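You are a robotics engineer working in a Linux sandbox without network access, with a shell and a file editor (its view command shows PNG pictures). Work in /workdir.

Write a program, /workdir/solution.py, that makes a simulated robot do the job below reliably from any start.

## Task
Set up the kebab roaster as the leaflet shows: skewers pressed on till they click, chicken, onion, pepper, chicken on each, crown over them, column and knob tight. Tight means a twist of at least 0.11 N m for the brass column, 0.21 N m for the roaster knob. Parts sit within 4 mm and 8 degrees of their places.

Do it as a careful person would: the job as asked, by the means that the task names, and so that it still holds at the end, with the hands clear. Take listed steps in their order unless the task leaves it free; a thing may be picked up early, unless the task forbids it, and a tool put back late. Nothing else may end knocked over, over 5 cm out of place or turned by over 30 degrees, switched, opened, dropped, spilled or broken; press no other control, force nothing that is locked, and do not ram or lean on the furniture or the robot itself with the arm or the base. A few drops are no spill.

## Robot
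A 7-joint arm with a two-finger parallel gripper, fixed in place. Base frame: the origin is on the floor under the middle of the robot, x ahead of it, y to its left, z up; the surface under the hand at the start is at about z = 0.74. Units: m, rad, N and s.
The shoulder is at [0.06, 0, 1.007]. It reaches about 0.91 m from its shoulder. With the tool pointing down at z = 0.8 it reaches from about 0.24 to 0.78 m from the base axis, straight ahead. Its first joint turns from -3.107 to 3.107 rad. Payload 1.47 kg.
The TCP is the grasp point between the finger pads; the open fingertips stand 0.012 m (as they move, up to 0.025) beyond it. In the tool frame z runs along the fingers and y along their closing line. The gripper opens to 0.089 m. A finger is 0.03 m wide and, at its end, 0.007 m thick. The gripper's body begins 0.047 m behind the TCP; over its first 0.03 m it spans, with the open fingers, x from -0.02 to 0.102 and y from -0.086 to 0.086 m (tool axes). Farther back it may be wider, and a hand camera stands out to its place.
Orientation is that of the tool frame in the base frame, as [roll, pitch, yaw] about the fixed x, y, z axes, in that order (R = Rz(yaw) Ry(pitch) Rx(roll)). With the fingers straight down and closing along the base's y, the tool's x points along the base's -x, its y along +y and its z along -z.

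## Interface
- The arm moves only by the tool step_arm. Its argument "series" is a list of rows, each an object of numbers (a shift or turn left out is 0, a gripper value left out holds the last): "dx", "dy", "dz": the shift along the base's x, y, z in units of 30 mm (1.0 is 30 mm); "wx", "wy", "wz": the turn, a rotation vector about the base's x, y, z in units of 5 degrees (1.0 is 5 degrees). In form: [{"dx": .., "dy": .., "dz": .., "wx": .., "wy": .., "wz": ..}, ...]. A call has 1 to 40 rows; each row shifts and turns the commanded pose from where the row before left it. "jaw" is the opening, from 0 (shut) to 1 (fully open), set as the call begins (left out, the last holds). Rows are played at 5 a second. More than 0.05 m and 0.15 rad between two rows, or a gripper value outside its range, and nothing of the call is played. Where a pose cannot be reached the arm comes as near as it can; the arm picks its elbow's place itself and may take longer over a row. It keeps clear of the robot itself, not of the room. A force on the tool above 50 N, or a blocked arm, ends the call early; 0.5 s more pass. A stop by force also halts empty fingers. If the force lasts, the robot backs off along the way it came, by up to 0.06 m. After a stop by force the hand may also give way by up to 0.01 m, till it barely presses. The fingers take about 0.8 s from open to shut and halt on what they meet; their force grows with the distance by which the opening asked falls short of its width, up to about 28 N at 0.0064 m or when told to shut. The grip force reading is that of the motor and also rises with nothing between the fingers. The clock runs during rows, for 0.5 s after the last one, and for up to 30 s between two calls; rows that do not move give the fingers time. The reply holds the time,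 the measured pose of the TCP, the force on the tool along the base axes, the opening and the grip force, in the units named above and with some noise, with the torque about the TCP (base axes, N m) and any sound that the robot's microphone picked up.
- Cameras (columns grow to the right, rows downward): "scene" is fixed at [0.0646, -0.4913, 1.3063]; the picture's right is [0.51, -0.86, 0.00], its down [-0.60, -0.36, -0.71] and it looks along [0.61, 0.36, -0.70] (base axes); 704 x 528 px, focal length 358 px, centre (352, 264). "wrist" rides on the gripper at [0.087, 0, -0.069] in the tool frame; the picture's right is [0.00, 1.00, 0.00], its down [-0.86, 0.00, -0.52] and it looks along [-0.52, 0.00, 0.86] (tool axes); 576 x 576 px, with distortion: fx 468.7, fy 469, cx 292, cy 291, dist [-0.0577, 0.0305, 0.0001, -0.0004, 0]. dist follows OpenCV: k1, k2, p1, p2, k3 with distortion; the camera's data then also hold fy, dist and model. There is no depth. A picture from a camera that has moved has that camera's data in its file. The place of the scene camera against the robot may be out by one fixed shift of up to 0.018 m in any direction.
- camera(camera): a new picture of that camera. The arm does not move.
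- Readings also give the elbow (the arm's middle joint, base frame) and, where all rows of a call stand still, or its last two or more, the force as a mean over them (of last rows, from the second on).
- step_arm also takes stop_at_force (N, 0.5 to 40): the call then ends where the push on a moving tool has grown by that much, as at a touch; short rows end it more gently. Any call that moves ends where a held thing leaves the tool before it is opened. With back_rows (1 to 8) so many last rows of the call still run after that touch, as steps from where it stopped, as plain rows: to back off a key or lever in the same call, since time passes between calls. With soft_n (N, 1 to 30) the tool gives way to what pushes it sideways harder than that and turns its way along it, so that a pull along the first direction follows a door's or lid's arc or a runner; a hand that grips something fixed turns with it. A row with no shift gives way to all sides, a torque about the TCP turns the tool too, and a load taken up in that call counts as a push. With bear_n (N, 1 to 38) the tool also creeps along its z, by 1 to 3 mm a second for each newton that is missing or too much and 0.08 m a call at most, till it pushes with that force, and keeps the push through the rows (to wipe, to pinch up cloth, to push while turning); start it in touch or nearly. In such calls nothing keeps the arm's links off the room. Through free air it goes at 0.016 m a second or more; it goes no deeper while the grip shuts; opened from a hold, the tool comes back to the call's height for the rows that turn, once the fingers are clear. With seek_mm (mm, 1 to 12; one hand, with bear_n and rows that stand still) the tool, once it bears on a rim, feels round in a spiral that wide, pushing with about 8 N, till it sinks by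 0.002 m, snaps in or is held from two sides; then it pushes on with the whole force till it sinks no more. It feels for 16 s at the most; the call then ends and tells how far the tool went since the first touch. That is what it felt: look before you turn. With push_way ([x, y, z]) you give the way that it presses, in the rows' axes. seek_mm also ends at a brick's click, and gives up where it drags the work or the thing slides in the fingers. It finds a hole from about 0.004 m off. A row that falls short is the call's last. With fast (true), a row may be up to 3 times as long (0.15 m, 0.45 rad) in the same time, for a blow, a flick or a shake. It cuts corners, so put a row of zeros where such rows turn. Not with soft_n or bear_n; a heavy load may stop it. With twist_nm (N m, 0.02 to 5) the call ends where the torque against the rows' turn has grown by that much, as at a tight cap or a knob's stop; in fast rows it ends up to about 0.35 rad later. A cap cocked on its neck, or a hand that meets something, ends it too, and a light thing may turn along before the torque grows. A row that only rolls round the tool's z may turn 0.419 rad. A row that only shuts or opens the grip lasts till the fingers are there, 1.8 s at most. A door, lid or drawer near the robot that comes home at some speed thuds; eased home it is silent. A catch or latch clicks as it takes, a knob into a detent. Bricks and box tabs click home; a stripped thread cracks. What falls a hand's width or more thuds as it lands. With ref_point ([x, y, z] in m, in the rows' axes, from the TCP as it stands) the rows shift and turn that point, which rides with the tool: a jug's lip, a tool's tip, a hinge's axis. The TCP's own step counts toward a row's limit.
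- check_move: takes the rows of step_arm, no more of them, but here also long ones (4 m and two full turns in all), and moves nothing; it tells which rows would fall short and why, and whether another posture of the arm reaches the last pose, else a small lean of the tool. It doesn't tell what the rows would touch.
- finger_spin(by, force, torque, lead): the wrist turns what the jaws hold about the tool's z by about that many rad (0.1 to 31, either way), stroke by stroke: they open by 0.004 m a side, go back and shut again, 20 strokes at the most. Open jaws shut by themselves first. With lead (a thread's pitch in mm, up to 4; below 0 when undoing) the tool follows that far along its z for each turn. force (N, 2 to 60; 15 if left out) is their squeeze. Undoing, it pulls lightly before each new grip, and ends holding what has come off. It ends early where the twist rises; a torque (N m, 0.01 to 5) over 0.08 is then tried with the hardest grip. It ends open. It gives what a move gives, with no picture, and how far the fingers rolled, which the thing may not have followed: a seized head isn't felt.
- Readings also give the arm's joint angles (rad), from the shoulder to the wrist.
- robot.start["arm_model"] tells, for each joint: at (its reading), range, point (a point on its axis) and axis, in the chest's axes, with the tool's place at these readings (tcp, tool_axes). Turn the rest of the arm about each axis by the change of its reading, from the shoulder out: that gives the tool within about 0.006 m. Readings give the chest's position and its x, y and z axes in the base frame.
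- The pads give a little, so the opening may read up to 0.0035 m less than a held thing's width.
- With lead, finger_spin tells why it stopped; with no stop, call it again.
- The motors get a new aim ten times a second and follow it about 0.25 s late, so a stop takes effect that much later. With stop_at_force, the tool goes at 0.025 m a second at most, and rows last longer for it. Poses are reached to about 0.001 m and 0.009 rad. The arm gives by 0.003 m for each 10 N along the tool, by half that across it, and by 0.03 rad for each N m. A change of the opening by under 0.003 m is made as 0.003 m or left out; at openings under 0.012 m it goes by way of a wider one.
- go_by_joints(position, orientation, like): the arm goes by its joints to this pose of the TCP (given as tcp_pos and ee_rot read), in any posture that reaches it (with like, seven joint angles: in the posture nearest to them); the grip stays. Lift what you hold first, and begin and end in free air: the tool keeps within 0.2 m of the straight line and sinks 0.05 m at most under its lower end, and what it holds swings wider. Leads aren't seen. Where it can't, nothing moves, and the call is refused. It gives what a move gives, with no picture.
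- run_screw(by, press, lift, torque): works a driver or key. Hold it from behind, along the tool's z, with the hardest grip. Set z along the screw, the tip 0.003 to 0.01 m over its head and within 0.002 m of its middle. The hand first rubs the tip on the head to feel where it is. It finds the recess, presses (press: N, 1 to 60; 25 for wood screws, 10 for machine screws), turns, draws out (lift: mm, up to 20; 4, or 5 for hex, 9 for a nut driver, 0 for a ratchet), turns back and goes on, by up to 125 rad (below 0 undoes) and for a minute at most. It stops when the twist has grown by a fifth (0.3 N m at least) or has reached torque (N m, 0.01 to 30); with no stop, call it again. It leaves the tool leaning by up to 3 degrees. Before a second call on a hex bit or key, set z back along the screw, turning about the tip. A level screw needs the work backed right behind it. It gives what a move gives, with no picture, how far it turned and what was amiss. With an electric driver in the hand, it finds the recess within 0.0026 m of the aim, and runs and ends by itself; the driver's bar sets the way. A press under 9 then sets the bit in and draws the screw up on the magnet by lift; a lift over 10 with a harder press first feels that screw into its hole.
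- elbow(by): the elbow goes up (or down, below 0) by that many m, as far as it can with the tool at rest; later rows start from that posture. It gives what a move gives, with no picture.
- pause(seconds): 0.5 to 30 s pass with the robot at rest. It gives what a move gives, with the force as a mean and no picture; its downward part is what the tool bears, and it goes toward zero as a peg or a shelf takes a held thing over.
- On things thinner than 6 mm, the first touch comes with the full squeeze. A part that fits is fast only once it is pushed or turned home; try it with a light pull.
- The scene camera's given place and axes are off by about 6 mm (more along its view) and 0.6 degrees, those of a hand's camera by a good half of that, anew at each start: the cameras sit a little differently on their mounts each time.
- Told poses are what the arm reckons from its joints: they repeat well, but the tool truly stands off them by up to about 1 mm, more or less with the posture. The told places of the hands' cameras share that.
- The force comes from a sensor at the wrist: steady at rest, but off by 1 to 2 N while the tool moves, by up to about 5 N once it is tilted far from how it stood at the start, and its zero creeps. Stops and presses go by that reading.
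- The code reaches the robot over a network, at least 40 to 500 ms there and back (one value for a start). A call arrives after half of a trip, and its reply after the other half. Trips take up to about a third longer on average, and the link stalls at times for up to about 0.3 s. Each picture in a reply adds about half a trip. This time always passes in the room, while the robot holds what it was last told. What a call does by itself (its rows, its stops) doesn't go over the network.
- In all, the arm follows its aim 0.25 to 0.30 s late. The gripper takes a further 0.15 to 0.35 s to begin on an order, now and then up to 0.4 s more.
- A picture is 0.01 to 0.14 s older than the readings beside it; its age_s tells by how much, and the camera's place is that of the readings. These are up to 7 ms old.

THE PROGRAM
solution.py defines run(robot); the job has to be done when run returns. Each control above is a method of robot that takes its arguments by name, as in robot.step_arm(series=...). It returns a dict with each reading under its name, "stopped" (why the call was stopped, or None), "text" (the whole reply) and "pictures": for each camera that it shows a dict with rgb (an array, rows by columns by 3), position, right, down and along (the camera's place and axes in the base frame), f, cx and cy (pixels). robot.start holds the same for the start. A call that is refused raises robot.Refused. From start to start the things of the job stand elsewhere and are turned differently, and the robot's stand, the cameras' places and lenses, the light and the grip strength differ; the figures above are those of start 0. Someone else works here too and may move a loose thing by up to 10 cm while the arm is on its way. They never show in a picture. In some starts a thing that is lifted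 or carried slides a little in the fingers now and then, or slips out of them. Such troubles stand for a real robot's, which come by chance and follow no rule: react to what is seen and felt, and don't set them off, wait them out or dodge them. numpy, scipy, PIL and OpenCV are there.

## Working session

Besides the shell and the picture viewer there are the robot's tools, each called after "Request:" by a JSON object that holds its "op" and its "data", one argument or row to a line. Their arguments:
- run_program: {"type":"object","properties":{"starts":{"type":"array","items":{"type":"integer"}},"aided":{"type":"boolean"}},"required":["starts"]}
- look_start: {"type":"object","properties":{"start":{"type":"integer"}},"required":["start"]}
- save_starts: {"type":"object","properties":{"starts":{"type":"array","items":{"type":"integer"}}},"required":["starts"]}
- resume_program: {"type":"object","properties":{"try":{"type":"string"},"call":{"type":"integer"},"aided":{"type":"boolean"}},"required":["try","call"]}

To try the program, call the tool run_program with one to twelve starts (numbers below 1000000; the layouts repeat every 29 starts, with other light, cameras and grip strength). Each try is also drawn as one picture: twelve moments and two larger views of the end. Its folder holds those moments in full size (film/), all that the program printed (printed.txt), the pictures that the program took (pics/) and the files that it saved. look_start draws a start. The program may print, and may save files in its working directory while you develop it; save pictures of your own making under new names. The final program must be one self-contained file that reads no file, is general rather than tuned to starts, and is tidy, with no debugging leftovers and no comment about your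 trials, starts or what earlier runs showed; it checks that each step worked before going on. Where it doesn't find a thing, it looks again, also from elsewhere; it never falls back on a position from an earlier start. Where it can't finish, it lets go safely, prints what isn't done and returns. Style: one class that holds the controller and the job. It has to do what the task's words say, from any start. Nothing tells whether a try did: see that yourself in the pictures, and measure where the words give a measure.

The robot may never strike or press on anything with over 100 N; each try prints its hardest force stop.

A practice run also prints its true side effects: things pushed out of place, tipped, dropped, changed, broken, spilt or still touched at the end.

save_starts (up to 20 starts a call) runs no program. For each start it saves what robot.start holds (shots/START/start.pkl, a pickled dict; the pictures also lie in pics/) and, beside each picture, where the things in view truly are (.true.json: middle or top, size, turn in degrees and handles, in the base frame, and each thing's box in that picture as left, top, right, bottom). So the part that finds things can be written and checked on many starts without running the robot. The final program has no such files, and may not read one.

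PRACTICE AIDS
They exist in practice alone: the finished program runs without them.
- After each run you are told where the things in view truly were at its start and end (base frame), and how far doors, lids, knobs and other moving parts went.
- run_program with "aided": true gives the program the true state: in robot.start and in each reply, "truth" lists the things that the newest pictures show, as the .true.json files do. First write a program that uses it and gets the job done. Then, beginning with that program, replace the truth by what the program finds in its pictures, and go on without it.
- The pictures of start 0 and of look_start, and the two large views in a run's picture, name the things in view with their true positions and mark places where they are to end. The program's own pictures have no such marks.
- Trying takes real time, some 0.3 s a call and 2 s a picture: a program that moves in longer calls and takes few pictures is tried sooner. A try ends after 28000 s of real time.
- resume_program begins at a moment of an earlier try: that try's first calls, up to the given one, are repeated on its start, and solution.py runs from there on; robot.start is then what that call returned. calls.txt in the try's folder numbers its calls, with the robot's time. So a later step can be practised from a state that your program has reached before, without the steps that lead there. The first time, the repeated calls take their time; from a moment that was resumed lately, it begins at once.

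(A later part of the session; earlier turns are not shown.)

```bash
cd /workdir && mkdir -p tmp && cat > tmp/summ.py <<'E'
import json,pickle,numpy as np
for s in range(29):
    d=pickle.load(open(f'shots/{s}/start.pkl','rb'))
    t=json.load(open(f'shots/{s}/pics/000_scene.true.json'))['things']
    sc=d['pictures']['scene']
    print('---',s,'tcp',d['tcp_pos'],d['ee_rot'],'chest',d['chest position'],'cam',sc['position'],sc['f'],sc['rgb'].shape, 'wf',d['pictures']['wrist']['f'],d['pictures']['wrist']['rgb'].shape, list(sc.keys())[6:])
    by={}
    for x in t: by.setdefault(x['name'],[]).append(x)
    for n,l in by.items():
        print('  ',n,l[0]['size'],' '.join('(%.3f,%.3f,%.3f y%d%s)'%(*x['centre'],x['yaw'],' TILT%d'%x['tilt'] if x['tilt'] else '') for x in l))
E
python3 tmp/summ.py
```

```text
--- 0 tcp [0.4593, -0.0583, 0.9925] [3.141, 0.0, -3.14] chest [-0.0, -0.0002, 1.007] cam [ 0.0646 -0.4913  1.3063] 357.8 (528, 704, 3) wf 468.7 (576, 576, 3) ['cy', 'age_s', 'rgb']
   roaster pan [0.296, 0.226, 0.024] (0.470,-0.080,0.766 y-89)
   chicken chunk [0.042, 0.038, 0.022] (0.407,0.196,0.765 y10) (0.629,-0.050,0.765 y-20) (0.306,0.143,0.765 y177) (0.457,0.130,0.765 y-115) (0.314,0.053,0.765 y76) (0.408,0.356,0.759 y19 TILT90)
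   onion round [0.044, 0.042, 0.013] (0.646,0.134,0.756 y-99 TILT27) (0.522,0.143,0.760 y108) (0.487,0.265,0.760 y7)
   green pepper chunk [0.038, 0.038, 0.011] (0.580,0.127,0.759 y-89) (0.578,0.205,0.759 y-89) (0.577,0.283,0.759 y-89)
   three-armed crown [0.135, 0.12, 0.01] (0.366,-0.433,0.759 y-169)
   upright skewer [0.024, 0.024, 0.135] (0.349,-0.288,0.821 y-89) (0.424,-0.287,0.821 y-89)
--- 1 tcp [0.4543, -0.1317, 1.0492] [-3.141, 0.0, -3.14] chest [-0.0, -0.0, 1.0069] cam [ 0.2294 -0.6351  1.3065] 318.2 (528, 704, 3) wf 468.7 (576, 576, 3) ['cy', 'age_s', 'rgb']
   roaster pan [0.296, 0.226, 0.024] (0.510,0.020,0.766 y-90)
   chicken chunk [0.042, 0.038, 0.022] (0.362,0.261,0.765 y87) (0.358,0.167,0.765 y-1) (0.352,0.088,0.765 y-170) (0.466,0.303,0.765 y-90) (0.369,0.365,0.765 y-167) (0.399,0.444,0.759 y-10 TILT31)
   onion round [0.044, 0.042, 0.013] (0.546,0.224,0.760 y-90) (0.546,0.302,0.760 y-90) (0.515,0.397,0.760 y-19)
   green pepper chunk [0.038, 0.038, 0.011] (0.626,0.224,0.759 y-90) (0.626,0.302,0.759 y-90) (0.627,0.380,0.759 y-90)
   three-armed crown [0.135, 0.12, 0.01] (0.412,-0.338,0.759 y-31)
   upright skewer [0.024, 0.024, 0.135] (0.384,-0.185,0.821 y-90) (0.459,-0.185,0.821 y-90)
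--- 2 tcp [0.3964, 0.2047, 1.0662] [-3.141, 0.0, 3.142] chest [0.0001, -0.0, 1.0069] cam [0.2207 0.6399 1.4613] 306.2 (528, 704, 3) wf 468.7 (576, 576, 3) ['cy', 'age_s', 'rgb']
   roaster pan [0.296, 0.226, 0.024] (0.412,0.414,0.766 y-50)
   chicken chunk [0.042, 0.038, 0.022] (0.178,0.344,0.765 y-147) (0.144,0.439,0.765 y161) (0.089,0.382,0.765 y-113) (0.120,0.518,0.765 y41) (-0.013,0.592,0.765 y-30) (0.098,0.659,0.765 y82)
   onion round [0.044, 0.042, 0.013] (0.205,0.594,0.760 y-177) (-0.014,0.465,0.758 y136 TILT37) (0.256,0.735,0.754 y19 TILT23)
   green pepper chunk [0.038, 0.038, 0.011] (0.286,0.605,0.759 y-45) (0.231,0.660,0.759 y-45) (0.176,0.715,0.759 y-45)
   three-armed crown [0.135, 0.12, 0.01] (0.579,0.062,0.759 y49)
   upright skewer [0.024, 0.024, 0.135] (0.407,0.145,0.821 y-45) (0.460,0.198,0.821 y-45)
--- 3 tcp [0.3027, 0.3273, 1.0311] [-3.14, 0.0, -3.141] chest [0.0, 0.0001, 1.007] cam [ 0.2255 -0.4781  1.3154] 289.6 (528, 704, 3) wf 468.7 (576, 576, 3) ['cy', 'age_s', 'rgb']
   roaster pan [0.296, 0.226, 0.024] (0.415,0.376,0.766 y-45)
   chicken chunk [0.042, 0.038, 0.022] (0.163,0.368,0.765 y-76) (0.109,0.479,0.765 y138) (0.266,0.293,0.765 y149) (0.183,0.544,0.765 y-45) (0.103,0.663,0.759 y0 TILT28) (0.225,0.637,0.765 y-73)
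   onion round [0.044, 0.042, 0.013] (0.297,0.751,0.755 y118 TILT25) (0.432,0.581,0.760 y31) (0.306,0.552,0.760 y130)
   green pepper chunk [0.038, 0.038, 0.011] (0.351,0.602,0.759 y-45) (0.296,0.657,0.759 y-45) (0.241,0.712,0.759 y-45)
   three-armed crown [0.135, 0.12, 0.01] (0.662,0.159,0.759 y-127)
   upright skewer [0.024, 0.024, 0.135] (0.471,0.142,0.821 y-45) (0.524,0.195,0.821 y-45)
--- 4 tcp [0.205, 0.2934, 0.9914] [-3.14, 0.0, -3.142] chest [0.0, -0.0, 1.007] cam [0.3945 0.4927 1.301 ] 274.7 (528, 704, 3) wf 468.7 (576, 576, 3) ['cy', 'age_s', 'rgb']
   roaster pan [0.296, 0.226, 0.024] (0.263,0.376,0.766 y-124)
   chicken chunk [0.042, 0.038, 0.022] (0.084,0.470,0.765 y-32) (0.377,0.582,0.765 y24) (-0.044,0.632,0.759 y28 TILT30) (0.099,0.581,0.765 y180) (-0.111,0.559,0.759 y-124 TILT40) (0.144,0.645,0.765 y-128)
   onion round [0.044, 0.042, 0.013] (0.078,0.672,0.760 y31) (0.246,0.730,0.755 y-26 TILT25) (-0.015,0.563,0.760 y55)
   green pepper chunk [0.038, 0.038, 0.011] (0.256,0.625,0.759 y-44) (0.200,0.680,0.759 y-44) (0.145,0.735,0.759 y-44)
   three-armed crown [0.135, 0.12, 0.01] (0.534,0.078,0.759 y-67)
   upright skewer [0.024, 0.024, 0.135] (0.380,0.167,0.821 y-44) (0.433,0.220,0.821 y-44)
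--- 5 tcp [0.4599, -0.0521, 1.0317] [-3.141, 0.0, 3.142] chest [0.0, 0.0, 1.0069] cam [ 0.2248 -0.6339  1.306 ] 264.4 (528, 704, 3) wf 468.7 (576, 576, 3) ['cy', 'age_s', 'rgb']
   roaster pan [0.296, 0.226, 0.024] (0.462,-0.036,0.766 y-89)
   chicken chunk [0.042, 0.038, 0.022] (0.269,0.379,0.761 y82 TILT37) (0.307,-0.022,0.765 y-176) (0.509,0.248,0.765 y-89) (0.641,0.355,0.759 y108 TILT29) (0.270,0.125,0.765 y-35) (0.423,0.230,0.765 y-16)
   onion round [0.044, 0.042, 0.013] (0.304,-0.088,0.760 y-30) (0.640,0.085,0.756 y-84 TILT28) (0.471,0.382,0.756 y-110 TILT31)
   green pepper chunk [0.038, 0.038, 0.011] (0.574,0.170,0.759 y-89) (0.573,0.248,0.759 y-89) (0.572,0.326,0.759 y-89)
   three-armed crown [0.135, 0.12, 0.01] (0.429,-0.452,0.759 y164)
   upright skewer [0.024, 0.024, 0.135] (0.339,-0.243,0.821 y-89) (0.414,-0.242,0.821 y-89)
--- 6 tcp [0.2989, 0.3606, 1.0009] [3.141, -0.002, -3.142] chest [-0.0002, -0.0001, 1.0069] cam [0.3953 0.6415 1.3012] 263.5 (528, 704, 3) wf 468.7 (576, 576, 3) ['cy', 'age_s', 'rgb']
   roaster pan [0.296, 0.226, 0.024] (0.491,0.378,0.766 y-45)
   chicken chunk [0.042, 0.038, 0.022] (0.271,0.351,0.765 y-29) (0.328,0.505,0.765 y-49) (0.391,0.548,0.765 y-108) (0.148,0.588,0.765 y-39) (0.223,0.449,0.765 y-177) (0.249,0.668,0.765 y35)
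   onion round [0.044, 0.042, 0.013] (0.515,0.583,0.760 y-105) (0.091,0.515,0.760 y-80) (0.168,0.653,0.755 y-138 TILT25)
   green pepper chunk [0.038, 0.038, 0.011] (0.428,0.605,0.759 y-45) (0.373,0.660,0.759 y-45) (0.317,0.715,0.759 y-45)
   three-armed crown [0.135, 0.12, 0.01] (0.739,0.044,0.759 y10 TILT10)
   upright skewer [0.024, 0.024, 0.135] (0.548,0.145,0.821 y-45) (0.601,0.198,0.821 y-45)
--- 7 tcp [-0.0477, 0.5033, 1.0745] [3.142, 0.0, 3.141] chest [0.0002, 0.0001, 1.007] cam [0.3936 0.6459 1.4604] 247.1 (528, 704, 3) wf 468.7 (576, 576, 3) ['cy', 'age_s', 'rgb']
   roaster pan [0.296, 0.226, 0.024] (0.446,0.374,0.766 y-136)
   chicken chunk [0.042, 0.038, 0.022] (0.222,0.428,0.765 y-3) (0.357,0.541,0.765 y4) (0.157,0.486,0.765 y91) (0.208,0.592,0.765 y-175) (0.046,0.586,0.759 y-173 TILT25) (0.148,0.682,0.758 y43 TILT31)
   onion round [0.044, 0.042, 0.013] (0.554,0.560,0.758 y19 TILT36) (0.298,0.452,0.760 y144) (0.205,0.712,0.760 y139)
   green pepper chunk [0.038, 0.038, 0.011] (0.406,0.626,0.759 y-46) (0.351,0.682,0.759 y-46) (0.297,0.738,0.759 y-46)
   three-armed crown [0.135, 0.12, 0.01] (0.581,0.069,0.759 y-38)
   upright skewer [0.024, 0.024, 0.135] (0.519,0.165,0.821 y-46) (0.573,0.217,0.821 y-46)
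--- 8 tcp [0.2853, 0.4261, 1.0401] [3.138, 0.0, 3.142] chest [-0.0, 0.0001, 1.007] cam [0.3973 0.6445 1.4599] 355.5 (528, 704, 3) wf 468.7 (576, 576, 3) ['cy', 'age_s', 'rgb']
   roaster pan [0.296, 0.226, 0.024] (0.404,0.460,0.766 y39)
   chicken chunk [0.042, 0.038, 0.022] (0.089,0.460,0.765 y-49) (0.173,0.562,0.765 y-45) (-0.017,0.648,0.765 y-146) (0.120,0.627,0.765 y170) (-0.032,0.566,0.765 y95) (0.025,0.603,0.765 y152)
   onion round [0.044, 0.042, 0.013] (0.201,0.656,0.760 y-169) (0.142,0.401,0.760 y-68) (0.035,0.505,0.760 y-51)
   green pepper chunk [0.038, 0.038, 0.011] (0.286,0.675,0.759 y-45) (0.231,0.730,0.759 y-45) (0.176,0.786,0.759 y-45)
   three-armed crown [0.135, 0.12, 0.01] (0.660,0.142,0.754 y-157 TILT10)
   upright skewer [0.024, 0.024, 0.135] (0.407,0.216,0.821 y-45) (0.460,0.269,0.821 y-45)
--- 9 tcp [0.111, 0.345, 1.0753] [3.141, 0.0, 3.141] chest [-0.0, -0.0, 1.0069] cam [0.3978 0.4946 1.4598] 310.1 (528, 704, 3) wf 468.7 (576, 576, 3) ['cy', 'age_s', 'rgb']
   roaster pan [0.296, 0.226, 0.024] (0.360,0.451,0.766 y-44)
   chicken chunk [0.042, 0.038, 0.022] (0.156,0.426,0.765 y4) (0.314,0.265,0.765 y108) (0.185,0.541,0.765 y-160) (0.400,0.639,0.765 y81) (-0.057,0.635,0.758 y-69 TILT25) (-0.014,0.558,0.765 y34)
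   onion round [0.044, 0.042, 0.013] (0.084,0.592,0.760 y-127) (0.154,0.654,0.760 y164) (0.250,0.613,0.760 y155)
   green pepper chunk [0.038, 0.038, 0.011] (0.292,0.677,0.759 y-44) (0.236,0.731,0.759 y-44) (0.180,0.785,0.759 y-44)
   three-armed crown [0.135, 0.12, 0.01] (0.569,0.140,0.759 y-77)
   upright skewer [0.024, 0.024, 0.135] (0.420,0.219,0.821 y-44) (0.472,0.273,0.821 y-44)
--- 10 tcp [0.4011, -0.0344, 1.1009] [3.139, 0.0, 3.141] chest [0.0, -0.0001, 1.0071] cam [0.3942 0.6381 1.4627] 305.9 (528, 704, 3) wf 468.7 (576, 576, 3) ['cy', 'age_s', 'rgb']
   roaster pan [0.296, 0.226, 0.024] (0.470,0.236,0.766 y-119)
   chicken chunk [0.042, 0.038, 0.022] (0.196,0.259,0.761 y15 TILT36) (0.290,0.384,0.765 y-45) (0.207,0.427,0.765 y-131) (0.127,0.327,0.760 y73 TILT33) (0.079,0.454,0.765 y-27) (0.202,0.523,0.765 y-53)
   onion round [0.044, 0.042, 0.013] (0.210,0.347,0.760 y139) (0.271,0.668,0.756 y-132 TILT28) (0.258,0.559,0.760 y59)
   green pepper chunk [0.038, 0.038, 0.011] (0.403,0.497,0.759 y-45) (0.349,0.552,0.759 y-45) (0.294,0.608,0.759 y-45)
   three-armed crown [0.135, 0.12, 0.01] (0.667,-0.082,0.759 y157)
   upright skewer [0.024, 0.024, 0.135] (0.521,0.037,0.821 y-45) (0.574,0.089,0.821 y-45)
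--- 11 tcp [0.3669, 0.1365, 1.0877] [-3.142, 0.0, 3.141] chest [-0.0, -0.0001, 1.0069] cam [0.0548 0.6401 1.3018] 235.9 (528, 704, 3) wf 468.7 (576, 576, 3) ['cy', 'age_s', 'rgb']
   roaster pan [0.296, 0.226, 0.024] (0.389,0.399,0.766 y-45)
   chicken chunk [0.042, 0.038, 0.022] (0.195,0.508,0.765 y27) (0.075,0.451,0.765 y7) (0.233,0.325,0.765 y164) (0.269,0.565,0.765 y-108) (-0.025,0.581,0.759 y44 TILT35) (0.136,0.681,0.765 y175)
   onion round [0.044, 0.042, 0.013] (0.433,0.602,0.759 y126 TILT39) (0.370,0.676,0.755 y149 TILT26) (0.156,0.766,0.755 y159 TILT25)
   green pepper chunk [0.038, 0.038, 0.011] (0.325,0.625,0.759 y-45) (0.270,0.680,0.759 y-45) (0.215,0.735,0.759 y-45)
   three-armed crown [0.135, 0.12, 0.01] (0.625,0.090,0.759 y3)
   upright skewer [0.024, 0.024, 0.135] (0.447,0.166,0.821 y-45) (0.500,0.219,0.821 y-45)
--- 12 tcp [0.0796, 0.4238, 1.0695] [3.141, 0.0, -3.141] chest [-0.0001, 0.0001, 1.0071] cam [0.2186 0.64   1.4614] 357.4 (528, 704, 3) wf 468.7 (576, 576, 3) ['cy', 'age_s', 'rgb']
   roaster pan [0.296, 0.226, 0.024] (0.444,0.361,0.766 y131)
   chicken chunk [0.042, 0.038, 0.022] (0.269,0.215,0.765 y-60) (0.141,0.303,0.759 y141 TILT34) (0.110,0.412,0.765 y102) (0.071,0.497,0.765 y-120) (0.109,0.636,0.759 y127 TILT29) (0.192,0.364,0.765 y-120)
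   onion round [0.044, 0.042, 0.013] (0.241,0.453,0.760 y92) (0.239,0.291,0.760 y171) (0.177,0.511,0.760 y154)
   green pepper chunk [0.038, 0.038, 0.011] (0.337,0.555,0.759 y-45) (0.282,0.610,0.759 y-45) (0.226,0.665,0.759 y-45)
   three-armed crown [0.135, 0.12, 0.01] (0.624,0.029,0.759 y-33)
   upright skewer [0.024, 0.024, 0.135] (0.458,0.096,0.821 y-45) (0.511,0.149,0.821 y-45)
--- 13 tcp [0.0719, 0.5064, 1.0506] [-3.14, -0.002, 3.14] chest [-0.0, -0.0, 1.007] cam [0.3934 0.4973 1.4603] 257.0 (528, 704, 3) wf 468.7 (576, 576, 3) ['cy', 'age_s', 'rgb']
   roaster pan [0.296, 0.226, 0.024] (0.513,0.348,0.766 y-45)
   chicken chunk [0.042, 0.038, 0.022] (0.284,0.339,0.765 y-135) (0.266,0.481,0.765 y137) (0.227,0.376,0.765 y128) (0.241,0.560,0.765 y-30) (0.128,0.560,0.759 y26 TILT30) (0.136,0.460,0.765 y-149)
   onion round [0.044, 0.042, 0.013] (0.678,0.404,0.760 y-59) (0.332,0.560,0.760 y20) (0.281,0.626,0.760 y-45)
   green pepper chunk [0.038, 0.038, 0.011] (0.448,0.574,0.759 y-45) (0.393,0.628,0.759 y-45) (0.337,0.683,0.759 y-45)
   three-armed crown [0.135, 0.12, 0.01] (0.775,0.102,0.759 y51)
   upright skewer [0.024, 0.024, 0.135] (0.571,0.115,0.821 y-45) (0.624,0.168,0.821 y-45)
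--- 14 tcp [0.4609, 0.2696, 0.999] [3.141, 0.0, 3.14] chest [0.0002, -0.0, 1.007] cam [ 0.4043 -0.6326  1.4672] 363.3 (528, 704, 3) wf 468.7 (576, 576, 3) ['cy', 'age_s', 'rgb']
   roaster pan [0.296, 0.226, 0.024] (0.421,0.249,0.766 y-125)
   chicken chunk [0.042, 0.038, 0.022] (0.235,0.346,0.765 y-171) (0.544,0.424,0.765 y35) (0.249,0.448,0.765 y-31) (0.295,0.697,0.759 y-80 TILT25) (0.061,0.426,0.765 y5) (0.195,0.591,0.765 y-48)
   onion round [0.044, 0.042, 0.013] (0.320,0.411,0.760 y4) (0.068,0.548,0.756 y-165 TILT29) (0.141,0.308,0.757 y-76 TILT33)
   green pepper chunk [0.038, 0.038, 0.011] (0.357,0.534,0.759 y-45) (0.302,0.589,0.759 y-45) (0.247,0.644,0.759 y-45)
   three-armed crown [0.135, 0.12, 0.01] (0.556,0.001,0.759 y146)
   upright skewer [0.024, 0.024, 0.135] (0.477,0.074,0.821 y-45) (0.530,0.127,0.821 y-45)
--- 15 tcp [0.1977, 0.3957, 1.0098] [3.141, 0.0, -3.141] chest [0.0, -0.0002, 1.007] cam [0.4003 0.6417 1.4607] 355.2 (528, 704, 3) wf 468.7 (576, 576, 3) ['cy', 'age_s', 'rgb']
   roaster pan [0.296, 0.226, 0.024] (0.428,0.332,0.766 y134)
   chicken chunk [0.042, 0.038, 0.022] (0.038,0.405,0.759 y-54 TILT34) (0.168,0.366,0.765 y25) (0.272,0.219,0.765 y85) (0.195,0.276,0.765 y154) (-0.015,0.471,0.759 y134 TILT29) (0.278,0.708,0.759 y35 TILT31)
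   onion round [0.044, 0.042, 0.013] (0.160,0.588,0.760 y-135) (0.441,0.546,0.755 y42 TILT25) (0.100,0.558,0.760 y-166)
   green pepper chunk [0.038, 0.038, 0.011] (0.357,0.534,0.759 y-45) (0.302,0.589,0.759 y-45) (0.247,0.644,0.759 y-45)
   three-armed crown [0.135, 0.12, 0.01] (0.603,-0.036,0.759 y47)
   upright skewer [0.024, 0.024, 0.135] (0.477,0.074,0.821 y-45) (0.530,0.127,0.821 y-45)
--- 16 tcp [0.2387, 0.303, 1.0502] [-3.141, 0.002, -3.141] chest [0.0, -0.0001, 1.007] cam [0.2186 0.49   1.3014] 235.9 (528, 704, 3) wf 468.7 (576, 576, 3) ['cy', 'age_s', 'rgb']
   roaster pan [0.296, 0.226, 0.024] (0.375,0.268,0.766 y24)
   chicken chunk [0.042, 0.038, 0.022] (0.188,0.449,0.765 y-3) (0.158,0.337,0.765 y129) (0.135,0.415,0.765 y-44) (0.410,0.575,0.759 y50 TILT31) (0.070,0.507,0.765 y-169) (0.291,0.478,0.765 y122)
   onion round [0.044, 0.042, 0.013] (0.052,0.398,0.758 y-46 TILT40) (0.231,0.543,0.760 y-78) (0.160,0.562,0.760 y-135)
   green pepper chunk [0.038, 0.038, 0.011] (0.359,0.531,0.759 y-44) (0.303,0.586,0.759 y-44) (0.247,0.640,0.759 y-44)
   three-armed crown [0.135, 0.12, 0.01] (0.645,-0.049,0.760 y85 TILT10)
   upright skewer [0.024, 0.024, 0.135] (0.483,0.072,0.821 y-44) (0.536,0.126,0.821 y-44)
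--- 17 tcp [0.4269, 0.0644, 1.0047] [-3.14, 0.005, -3.14] chest [0.0001, 0.0001, 1.007] cam [0.229  0.6413 1.3027] 250.3 (528, 704, 3) wf 468.7 (576, 576, 3) ['cy', 'age_s', 'rgb']
   roaster pan [0.296, 0.226, 0.024] (0.527,0.411,0.766 y-37)
   chicken chunk [0.042, 0.038, 0.022] (0.252,0.598,0.765 y126) (0.378,0.231,0.765 y160) (0.337,0.291,0.765 y-103) (0.238,0.683,0.765 y34) (0.115,0.516,0.765 y28) (0.272,0.332,0.765 y160)
   onion round [0.044, 0.042, 0.013] (0.341,0.571,0.760 y-91) (0.211,0.395,0.760 y-18) (0.146,0.624,0.757 y-132 TILT32)
   green pepper chunk [0.038, 0.038, 0.011] (0.428,0.605,0.759 y-45) (0.373,0.660,0.759 y-45) (0.317,0.715,0.759 y-45)
   three-armed crown [0.135, 0.12, 0.01] (0.761,0.168,0.759 y23)
   upright skewer [0.024, 0.024, 0.135] (0.548,0.145,0.821 y-45) (0.601,0.198,0.821 y-45)
--- 18 tcp [0.0992, 0.4749, 1.0469] [-3.141, 0.0, 3.142] chest [0.0002, -0.0001, 1.0071] cam [0.2175 0.6366 1.3035] 235.9 (528, 704, 3) wf 468.7 (576, 576, 3) ['cy', 'age_s', 'rgb']
   roaster pan [0.296, 0.226, 0.024] (0.462,0.350,0.766 y-45)
   chicken chunk [0.042, 0.038, 0.022] (0.244,0.396,0.765 y142) (0.285,0.462,0.765 y-45) (0.289,0.277,0.765 y13) (0.170,0.562,0.765 y-88) (0.079,0.562,0.759 y-137 TILT35) (0.163,0.383,0.765 y-83)
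   onion round [0.044, 0.042, 0.013] (0.256,0.599,0.760 y-164) (0.494,0.537,0.760 y-74) (0.127,0.482,0.760 y-41)
   green pepper chunk [0.038, 0.038, 0.011] (0.398,0.576,0.759 y-45) (0.342,0.631,0.759 y-45) (0.287,0.686,0.759 y-45)
   three-armed crown [0.135, 0.12, 0.01] (0.704,-0.021,0.755 y-105 TILT11)
   upright skewer [0.024, 0.024, 0.135] (0.520,0.117,0.821 y-45) (0.573,0.170,0.821 y-45)
--- 19 tcp [0.4653, 0.2571, 1.0856] [3.141, 0.0, -3.142] chest [0.0001, 0.0, 1.007] cam [ 0.0658 -0.493   1.4665] 298.3 (528, 704, 3) wf 468.7 (576, 576, 3) ['cy', 'age_s', 'rgb']
   roaster pan [0.296, 0.226, 0.024] (0.473,-0.033,0.766 y-88)
   chicken chunk [0.042, 0.038, 0.022] (0.302,0.046,0.765 y133) (0.308,0.143,0.765 y-120) (0.277,0.302,0.765 y14) (0.420,0.249,0.765 y-88) (0.320,0.372,0.765 y18) (0.315,0.214,0.765 y-70)
   onion round [0.044, 0.042, 0.013] (0.627,0.096,0.760 y57) (0.398,0.373,0.760 y154) (0.497,0.247,0.760 y-156)
   green pepper chunk [0.038, 0.038, 0.011] (0.583,0.175,0.759 y-88) (0.580,0.253,0.759 y-88) (0.578,0.331,0.759 y-88)
   three-armed crown [0.135, 0.12, 0.01] (0.390,-0.403,0.759 y-107)
   upright skewer [0.024, 0.024, 0.135] (0.354,-0.241,0.821 y-88) (0.429,-0.239,0.821 y-88)
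--- 20 tcp [0.312, 0.3597, 1.0154] [3.141, 0.0, -3.141] chest [-0.0, 0.0, 1.007] cam [ 0.3944 -0.6319  1.4685] 333.7 (528, 704, 3) wf 468.7 (576, 576, 3) ['cy', 'age_s', 'rgb']
   roaster pan [0.296, 0.226, 0.024] (0.387,0.345,0.766 y-46)
   chicken chunk [0.042, 0.038, 0.022] (0.350,0.166,0.765 y-68) (0.465,0.508,0.765 y-111) (0.184,0.446,0.765 y-5) (0.265,0.530,0.765 y-128) (0.186,0.627,0.765 y-146) (0.036,0.493,0.765 y-2)
   onion round [0.044, 0.042, 0.013] (0.220,0.255,0.760 y69) (0.071,0.621,0.757 y152 TILT33) (0.258,0.729,0.758 y40 TILT37)
   green pepper chunk [0.038, 0.038, 0.011] (0.327,0.573,0.759 y-46) (0.272,0.629,0.759 y-46) (0.218,0.685,0.759 y-46)
   three-armed crown [0.135, 0.12, 0.01] (0.578,-0.043,0.759 y-166)
   upright skewer [0.024, 0.024, 0.135] (0.439,0.111,0.821 y-46) (0.493,0.163,0.821 y-46)
--- 21 tcp [-0.1086, 0.3905, 1.044] [-3.141, 0.0, 3.141] chest [-0.0001, 0.0001, 1.0068] cam [0.2161 0.6453 1.4599] 263.7 (528, 704, 3) wf 468.7 (576, 576, 3) ['cy', 'age_s', 'rgb']
   roaster pan [0.296, 0.226, 0.024] (0.287,0.406,0.766 y49)
   chicken chunk [0.042, 0.038, 0.022] (0.149,0.695,0.765 y7) (0.218,0.622,0.765 y125) (-0.040,0.563,0.765 y63) (0.156,0.528,0.765 y-61) (0.015,0.596,0.765 y-45) (0.072,0.653,0.765 y-45)
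   onion round [0.044, 0.042, 0.013] (0.530,0.472,0.760 y35) (0.077,0.448,0.760 y-66) (0.096,0.743,0.760 y45)
   green pepper chunk [0.038, 0.038, 0.011] (0.295,0.657,0.759 y-45) (0.240,0.712,0.759 y-45) (0.184,0.767,0.759 y-45)
   three-armed crown [0.135, 0.12, 0.01] (0.567,0.103,0.759 y-94)
   upright skewer [0.024, 0.024, 0.135] (0.418,0.198,0.821 y-45) (0.470,0.251,0.821 y-45)
--- 22 tcp [0.4115, -0.1265, 1.0829] [-3.141, 0.002, -3.141] chest [0.0001, -0.0, 1.007] cam [ 0.2251 -0.6328  1.3073] 358.2 (528, 704, 3) wf 468.7 (576, 576, 3) ['cy', 'age_s', 'rgb']
   roaster pan [0.296, 0.226, 0.024] (0.500,0.023,0.766 y-3)
   chicken chunk [0.042, 0.038, 0.022] (0.264,0.152,0.759 y89 TILT41) (0.646,0.274,0.760 y2 TILT34) (0.279,0.046,0.765 y-16) (0.483,0.295,0.765 y79) (0.438,0.225,0.765 y126) (0.346,0.383,0.765 y45)
   onion round [0.044, 0.042, 0.013] (0.509,0.211,0.760 y-66) (0.640,0.412,0.758 y80 TILT36) (0.434,0.420,0.760 y-88)
   green pepper chunk [0.038, 0.038, 0.011] (0.580,0.225,0.759 y-90) (0.580,0.303,0.759 y-90) (0.580,0.381,0.759 y-90)
   three-armed crown [0.135, 0.12, 0.01] (0.302,-0.359,0.759 y156)
   upright skewer [0.024, 0.024, 0.135] (0.340,-0.185,0.821 y-90) (0.415,-0.185,0.821 y-90)
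--- 23 tcp [0.4081, 0.2527, 1.0481] [-3.141, 0.0, -3.14] chest [-0.0, 0.0, 1.0069] cam [ 0.2307 -0.6387  1.4649] 312.8 (528, 704, 3) wf 468.7 (576, 576, 3) ['cy', 'age_s', 'rgb']
   roaster pan [0.296, 0.226, 0.024] (0.520,-0.031,0.766 y-89)
   chicken chunk [0.042, 0.038, 0.022] (0.512,0.393,0.758 y-179 TILT32) (0.540,0.156,0.765 y-4) (0.402,0.370,0.765 y90) (0.453,0.167,0.765 y-92) (0.551,0.249,0.765 y35) (0.313,0.368,0.759 y-90 TILT34)
   onion round [0.044, 0.042, 0.013] (0.347,-0.024,0.760 y-30) (0.334,0.170,0.760 y-161) (0.321,0.291,0.758 y-105 TILT36)
   green pepper chunk [0.038, 0.038, 0.011] (0.633,0.176,0.759 y-89) (0.632,0.254,0.759 y-89) (0.631,0.332,0.759 y-89)
   three-armed crown [0.135, 0.12, 0.01] (0.485,-0.430,0.759 y-54)
   upright skewer [0.024, 0.024, 0.135] (0.397,-0.237,0.821 y-89) (0.472,-0.236,0.821 y-89)
--- 24 tcp [0.2563, 0.3191, 1.037] [-3.141, 0.0, 3.142] chest [-0.0001, 0.0001, 1.0071] cam [0.3986 0.4958 1.299 ] 235.9 (528, 704, 3) wf 468.7 (576, 576, 3) ['cy', 'age_s', 'rgb']
   roaster pan [0.296, 0.226, 0.024] (0.401,0.332,0.766 y-44)
   chicken chunk [0.042, 0.038, 0.022] (0.239,0.255,0.765 y74) (0.222,0.441,0.765 y-44) (0.140,0.368,0.765 y55) (-0.006,0.517,0.760 y83 TILT30) (0.036,0.447,0.765 y49) (0.073,0.574,0.765 y87)
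   onion round [0.044, 0.042, 0.013] (0.300,0.681,0.755 y-37 TILT26) (0.447,0.532,0.757 y-43 TILT34) (0.170,0.587,0.760 y136)
   green pepper chunk [0.038, 0.038, 0.011] (0.332,0.557,0.759 y-44) (0.276,0.611,0.759 y-44) (0.220,0.665,0.759 y-44)
   three-armed crown [0.135, 0.12, 0.01] (0.611,0.061,0.759 y-113)
   upright skewer [0.024, 0.024, 0.135] (0.462,0.100,0.821 y-44) (0.514,0.154,0.821 y-44)
--- 25 tcp [0.4413, 0.1396, 1.0064] [3.141, 0.0, -3.14] chest [-0.0001, 0.0, 1.007] cam [ 0.2342 -0.6402  1.4666] 287.2 (528, 704, 3) wf 468.7 (576, 576, 3) ['cy', 'age_s', 'rgb']
   roaster pan [0.296, 0.226, 0.024] (0.612,0.056,0.766 y-98)
   chicken chunk [0.042, 0.038, 0.022] (0.393,0.281,0.765 y92) (0.497,0.272,0.765 y-99) (0.440,0.353,0.765 y-90) (0.376,0.453,0.765 y-164) (0.606,0.412,0.765 y12) (0.474,0.448,0.765 y75)
   onion round [0.044, 0.042, 0.013] (0.693,0.494,0.755 y-170 TILT24) (0.744,0.371,0.756 y61 TILT30) (0.376,0.346,0.760 y-178)
   green pepper chunk [0.038, 0.038, 0.011] (0.680,0.275,0.759 y-90) (0.680,0.353,0.759 y-90) (0.680,0.431,0.759 y-90)
   three-armed crown [0.135, 0.12, 0.01] (0.425,-0.286,0.759 y146)
   upright skewer [0.024, 0.024, 0.135] (0.440,-0.135,0.821 y-90) (0.515,-0.135,0.821 y-90)
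--- 26 tcp [0.4411, 0.0254, 1.0685] [-3.141, 0.0, 3.141] chest [-0.0, -0.0, 1.0071] cam [ 0.061  -0.6366  1.3066] 293.5 (528, 704, 3) wf 468.7 (576, 576, 3) ['cy', 'age_s', 'rgb']
   roaster pan [0.296, 0.226, 0.024] (0.459,-0.144,0.766 y-90)
   chicken chunk [0.042, 0.038, 0.022] (0.497,0.076,0.765 y176) (0.284,-0.085,0.765 y76) (0.296,0.038,0.765 y-67) (0.376,0.157,0.765 y167) (0.323,0.228,0.765 y-66) (0.420,0.257,0.765 y-18)
   onion round [0.044, 0.042, 0.013] (0.301,-0.158,0.760 y110) (0.640,0.123,0.755 y140 TILT26) (0.614,-0.059,0.760 y89)
   green pepper chunk [0.038, 0.038, 0.011] (0.573,0.061,0.759 y-90) (0.573,0.139,0.759 y-90) (0.573,0.217,0.759 y-90)
   three-armed crown [0.135, 0.12, 0.01] (0.375,-0.534,0.759 y117)
   upright skewer [0.024, 0.024, 0.135] (0.335,-0.349,0.821 y-90) (0.410,-0.349,0.821 y-90)
--- 27 tcp [0.3893, -0.167, 1.0829] [-3.14, 0.002, -3.142] chest [0.0001, -0.0002, 1.007] cam [ 0.0604 -0.4874  1.3057] 313.0 (528, 704, 3) wf 468.7 (576, 576, 3) ['cy', 'age_s', 'rgb']
   roaster pan [0.296, 0.226, 0.024] (0.466,-0.089,0.766 y-91)
   chicken chunk [0.042, 0.038, 0.022] (0.359,0.299,0.765 y-144) (0.307,-0.029,0.765 y-99) (0.306,0.213,0.765 y-141) (0.626,0.033,0.765 y-161) (0.292,0.337,0.760 y61 TILT31) (0.379,0.111,0.765 y161)
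   onion round [0.044, 0.042, 0.013] (0.625,-0.110,0.760 y148) (0.464,0.190,0.760 y-43) (0.652,0.213,0.756 y-139 TILT29)
   green pepper chunk [0.038, 0.038, 0.011] (0.586,0.113,0.759 y-91) (0.587,0.191,0.759 y-91) (0.589,0.269,0.759 y-91)
   three-armed crown [0.135, 0.12, 0.01] (0.474,-0.514,0.759 y-162)
   upright skewer [0.024, 0.024, 0.135] (0.337,-0.291,0.821 y-91) (0.411,-0.293,0.821 y-91)
--- 28 tcp [-0.038, 0.4923, 0.9941] [3.141, 0.0, 3.14] chest [-0.0002, 0.0001, 1.007] cam [ 0.4009 -0.6299  1.3102] 344.7 (528, 704, 3) wf 468.7 (576, 576, 3) ['cy', 'age_s', 'rgb']
   roaster pan [0.296, 0.226, 0.024] (0.350,0.381,0.766 y-45)
   chicken chunk [0.042, 0.038, 0.022] (0.125,0.413,0.765 y47) (0.287,0.215,0.765 y-87) (0.150,0.320,0.765 y56) (-0.016,0.612,0.759 y-123 TILT34) (-0.044,0.544,0.765 y-109) (0.145,0.537,0.765 y179)
   onion round [0.044, 0.042, 0.013] (0.050,0.686,0.754 y136 TILT22) (0.075,0.502,0.760 y172) (0.155,0.613,0.760 y136)
   green pepper chunk [0.038, 0.038, 0.011] (0.284,0.607,0.759 y-45) (0.228,0.662,0.759 y-45) (0.173,0.717,0.759 y-45)
   three-armed crown [0.135, 0.12, 0.01] (0.621,0.038,0.754 y-168 TILT11)
   upright skewer [0.024, 0.024, 0.135] (0.408,0.149,0.821 y-45) (0.461,0.202,0.821 y-45)
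```

```bash
cd /workdir && cat > tmp/mont.py <<'E'
import pickle,numpy as np,cv2
for k in range(5):
    ims=[]
    for s in range(k*6,min(29,k*6+6)):
        d=pickle.load(open(f'shots/{s}/start.pkl','rb'))
        im=cv2.resize(d['pictures']['scene']['rgb'],(704,528))[:,:,::-1].copy()
        cv2.putText(im,str(s),(10,30),0,1,(0,0,255),2)
        ims.append(im)
    while len(ims)<6: ims.append(ims[0]*0)
    cv2.imwrite(f'tmp/sc{k}.png',np.vstack([np.hstack(ims[:3]),np.hstack(ims[3:])]))
E
python3 tmp/mont.py
```

```text
(no output)
```

View /workdir/tmp/sc0.png

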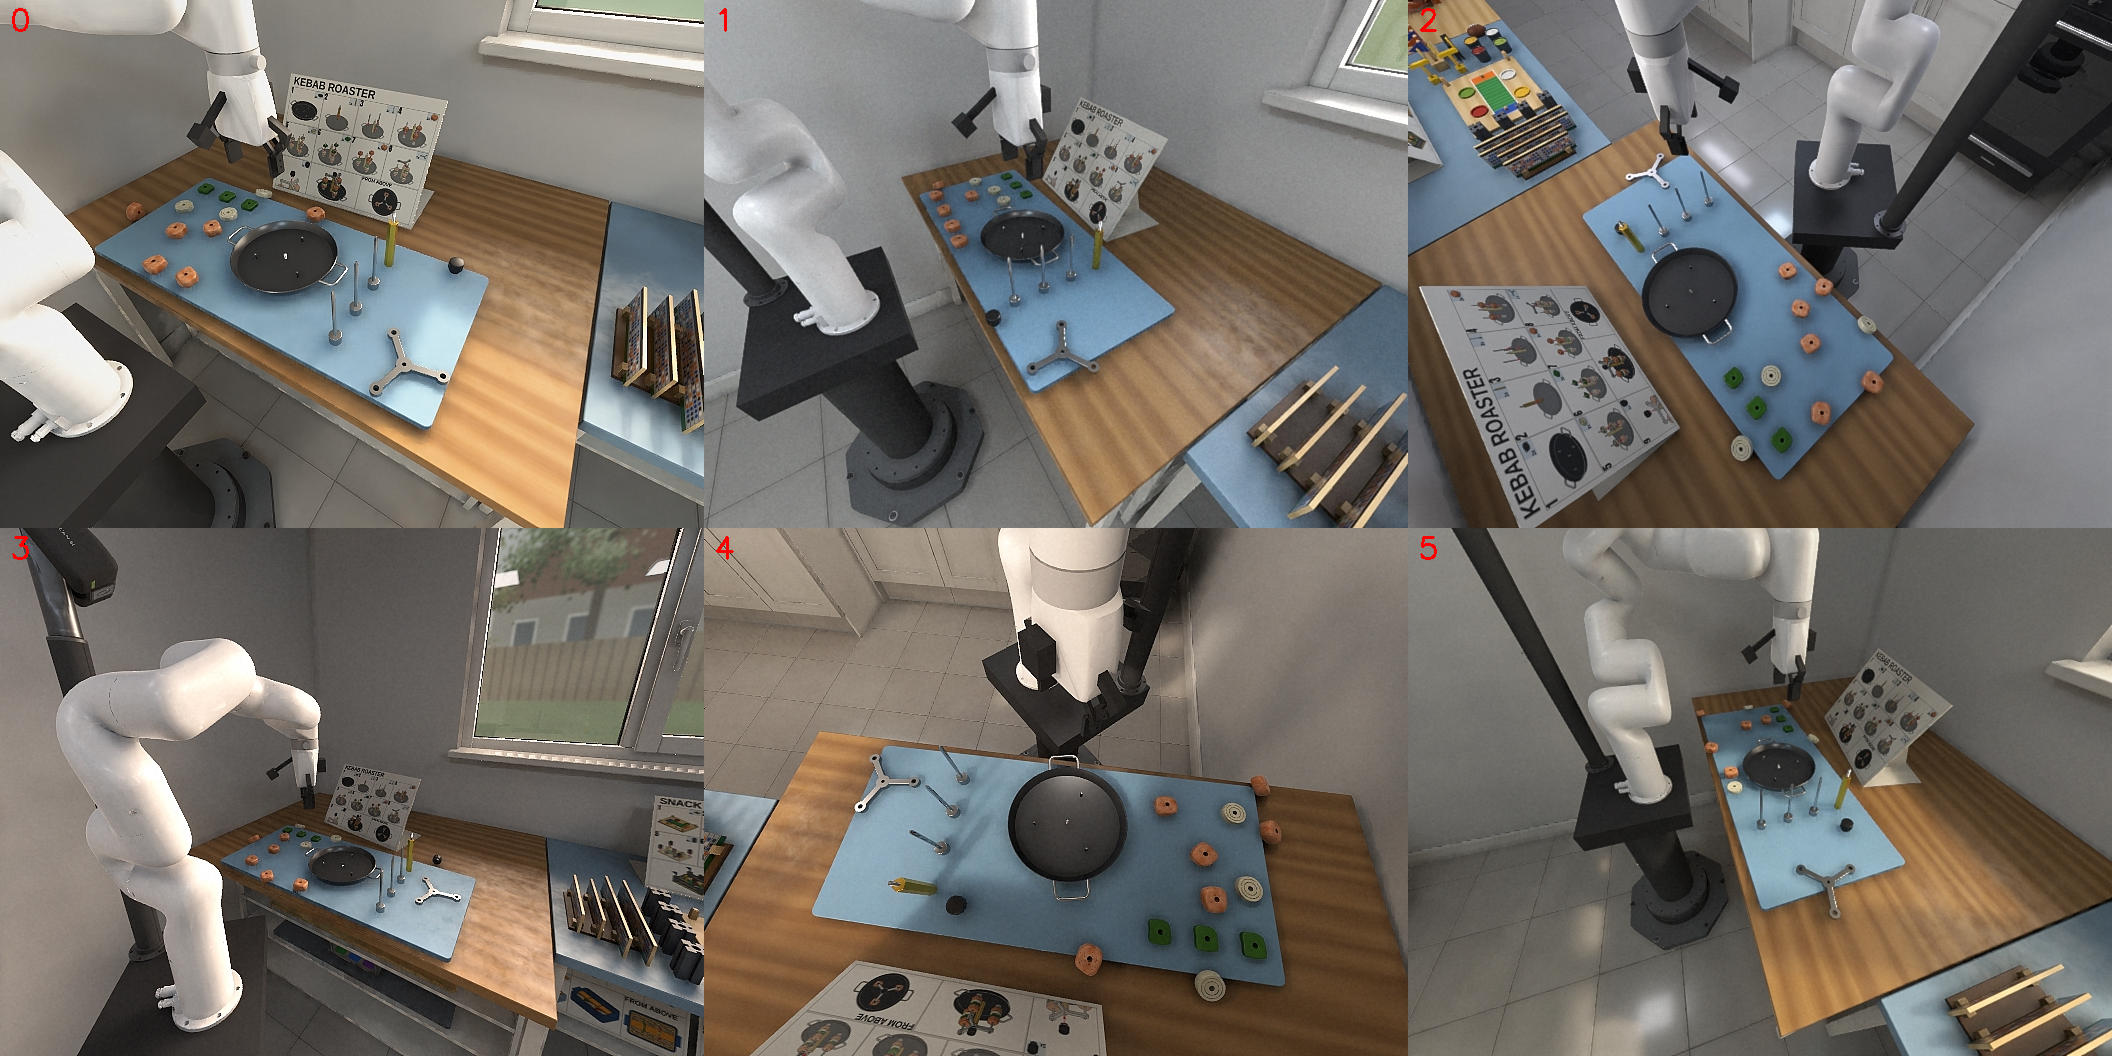

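View /workdir/tmp/sc1.png

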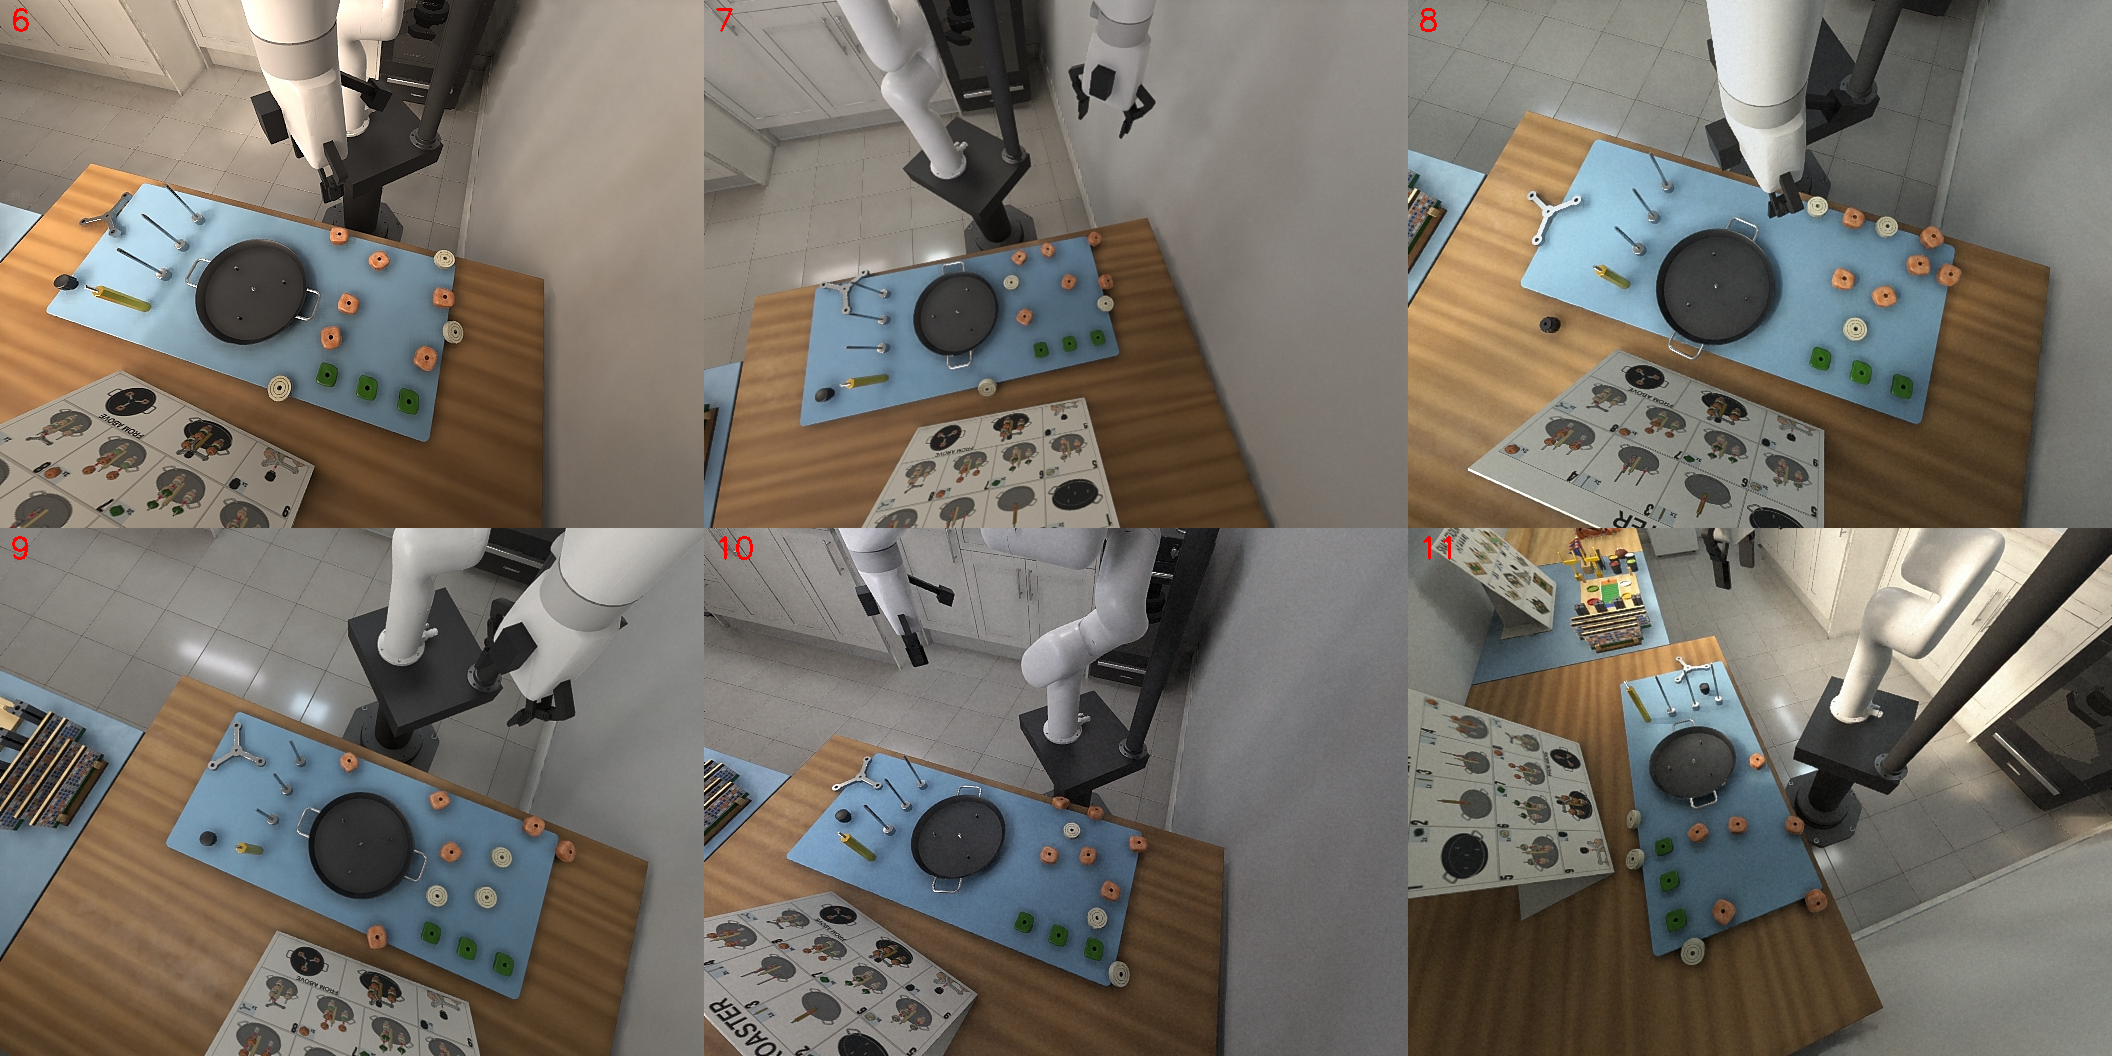

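```bash
cd /workdir && mkdir -p dev && cat > dev/base.py <<'E'
import numpy as np, pickle, cv2
from scipy.spatial.transform import Rotation as Rot

def down(yaw=0.0, pitch=0.0):
    """tool down, camera looking toward heading yaw; pitch>0 tips the fingers toward the heading"""
    return Rot.from_euler('z', yaw).as_matrix() @ Rot.from_euler('y', -pitch).as_matrix() @ np.diag([-1., 1, -1])

class B:
    def __init__(s, robot):
        s.r = robot; s.last = robot.start; s.n = 0
        s.sync()
    def sync(s):
        s.p = np.array(s.last['tcp_pos'], float); s.R = Rot.from_euler('xyz', s.last['ee_rot']).as_matrix()
    def rows(s, p, R, step=0.04, turn=0.14):
        d = np.array(p) - s.p; w = Rot.from_matrix(R @ s.R.T).as_rotvec()
        n = int(max(1, np.ceil(np.linalg.norm(d) / step), np.ceil(np.linalg.norm(w) / turn)))
        d = d / n / 0.03; w = np.degrees(w) / n / 5
        return [dict(dx=d[0], dy=d[1], dz=d[2], wx=w[0], wy=w[1], wz=w[2]) for _ in range(n)]
    def move(s, p=None, R=None, step=0.04, show=False, still=0, **kw):
        p = s.p if p is None else p; R = s.R if R is None else R
        rows = s.rows(p, R, step) + [dict(dx=0)] * still
        for i in range(0, len(rows), 40):
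            s.last = s.r.step_arm(series=[{k: float(v) for k, v in r.items()} for r in rows[i:i + 40]], **kw)
            if s.last['stopped']: break
        s.sync()
        print('move', np.round(p, 4), kw, '->', s.brief(), 'err', np.round((s.p - p) * 1000, 1), round(np.degrees(Rot.from_matrix(R @ s.R.T).magnitude()), 2))
        if show: print(s.last['text']); print([k for k in s.last], list(s.last.get('pictures', {})))
        return s.last
    def brief(s):
        l = s.last
        return {k: l.get(k) for k in l if k not in ('text', 'pictures', 'chest position', 'chest axes', 'elbow', 'ee_rot', 'truth', 'arm_model')}
    def call(s, name, **kw):
        s.last = getattr(s.r, name)(**kw); s.sync()
        print(name, kw if name != 'step_arm' else {k: v for k, v in kw.items() if k != 'series'}, '->', s.last['text'].replace('\n', ' | '))
        return s.last
    def snap(s, name, cam='wrist'):
        r = s.r.camera(camera=cam)
        pic = dict(r['pictures'][cam]); pic['tcp'] = s.p.copy(); pic['R'] = s.R.copy(); pic['truth'] = r.get('truth'); pic['gap'] = s.last['finger_gap']
        pickle.dump(pic, open(f'{name}.pkl', 'wb'))
        if s.n == 0: print('camera reply', [k for k in r], r['text'])
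        s.n += 1
        return pic
    def view(s, name, target, yaw, pitch, dist):
        R = down(yaw, pitch)
        along = R @ np.array([-0.5167, 0, 0.8561])
        cam = np.array(target) - along * dist
        s.move(cam - R @ np.array([0.087, 0, -0.069]), R)
        return s.snap(name)
E
cat > dev/e1.py <<'E'
def run(robot):
    b = B(robot)
    print(robot.start.get('truth'))
    b.move([0.45, -0.06, 1.05], down(0), show=True)
    b.view('leaf0', [0.76, -0.05, 0.88], 0, 0.5, 0.36)
    b.view('leaf1', [0.78, 0.04, 0.93], 0, 0.5, 0.24)
    b.view('leaf2', [0.78, -0.14, 0.93], 0, 0.5, 0.24)
    b.view('leaf3', [0.74, -0.14, 0.83], 0, 0.4, 0.24)
    b.view('leaf4', [0.74, 0.04, 0.83], 0, 0.4, 0.24)
    b.move([0.47, -0.08, 0.98], down(0))
    b.view('pan1', [0.47, -0.08, 0.76], 0, 0.0, 0.17)
    b.view('pan2', [0.47, -0.08, 0.76], 0, 0.5, 0.17)
    b.move([0.47, -0.08, 1.0], down(0))
    b.view('sk1', [0.5, -0.287, 0.83], -np.pi / 2, 0.5, 0.22)
    b.view('sk2', [0.56, -0.287, 0.83], -np.pi / 2, 0.7, 0.18)
    b.move([0.5, -0.2, 1.0], down(-np.pi / 2))
    b.view('sk3', [0.5, -0.35, 0.76], -np.pi / 2, 0.0, 0.4)
    b.view('cr1', [0.366, -0.433, 0.76], -np.pi / 2, -0.3, 0.3)
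    b.move([0.6, -0.43, 1.0], down(0))
    p = b.view('kn1', [0.62, -0.45, 0.77], 0, 0.3, 0.18)
    print(p['truth'])
    b.move([0.5, -0.43, 1.0], down(0))
E
cat dev/base.py dev/e1.py > solution.py
```

```text
(no output)
```

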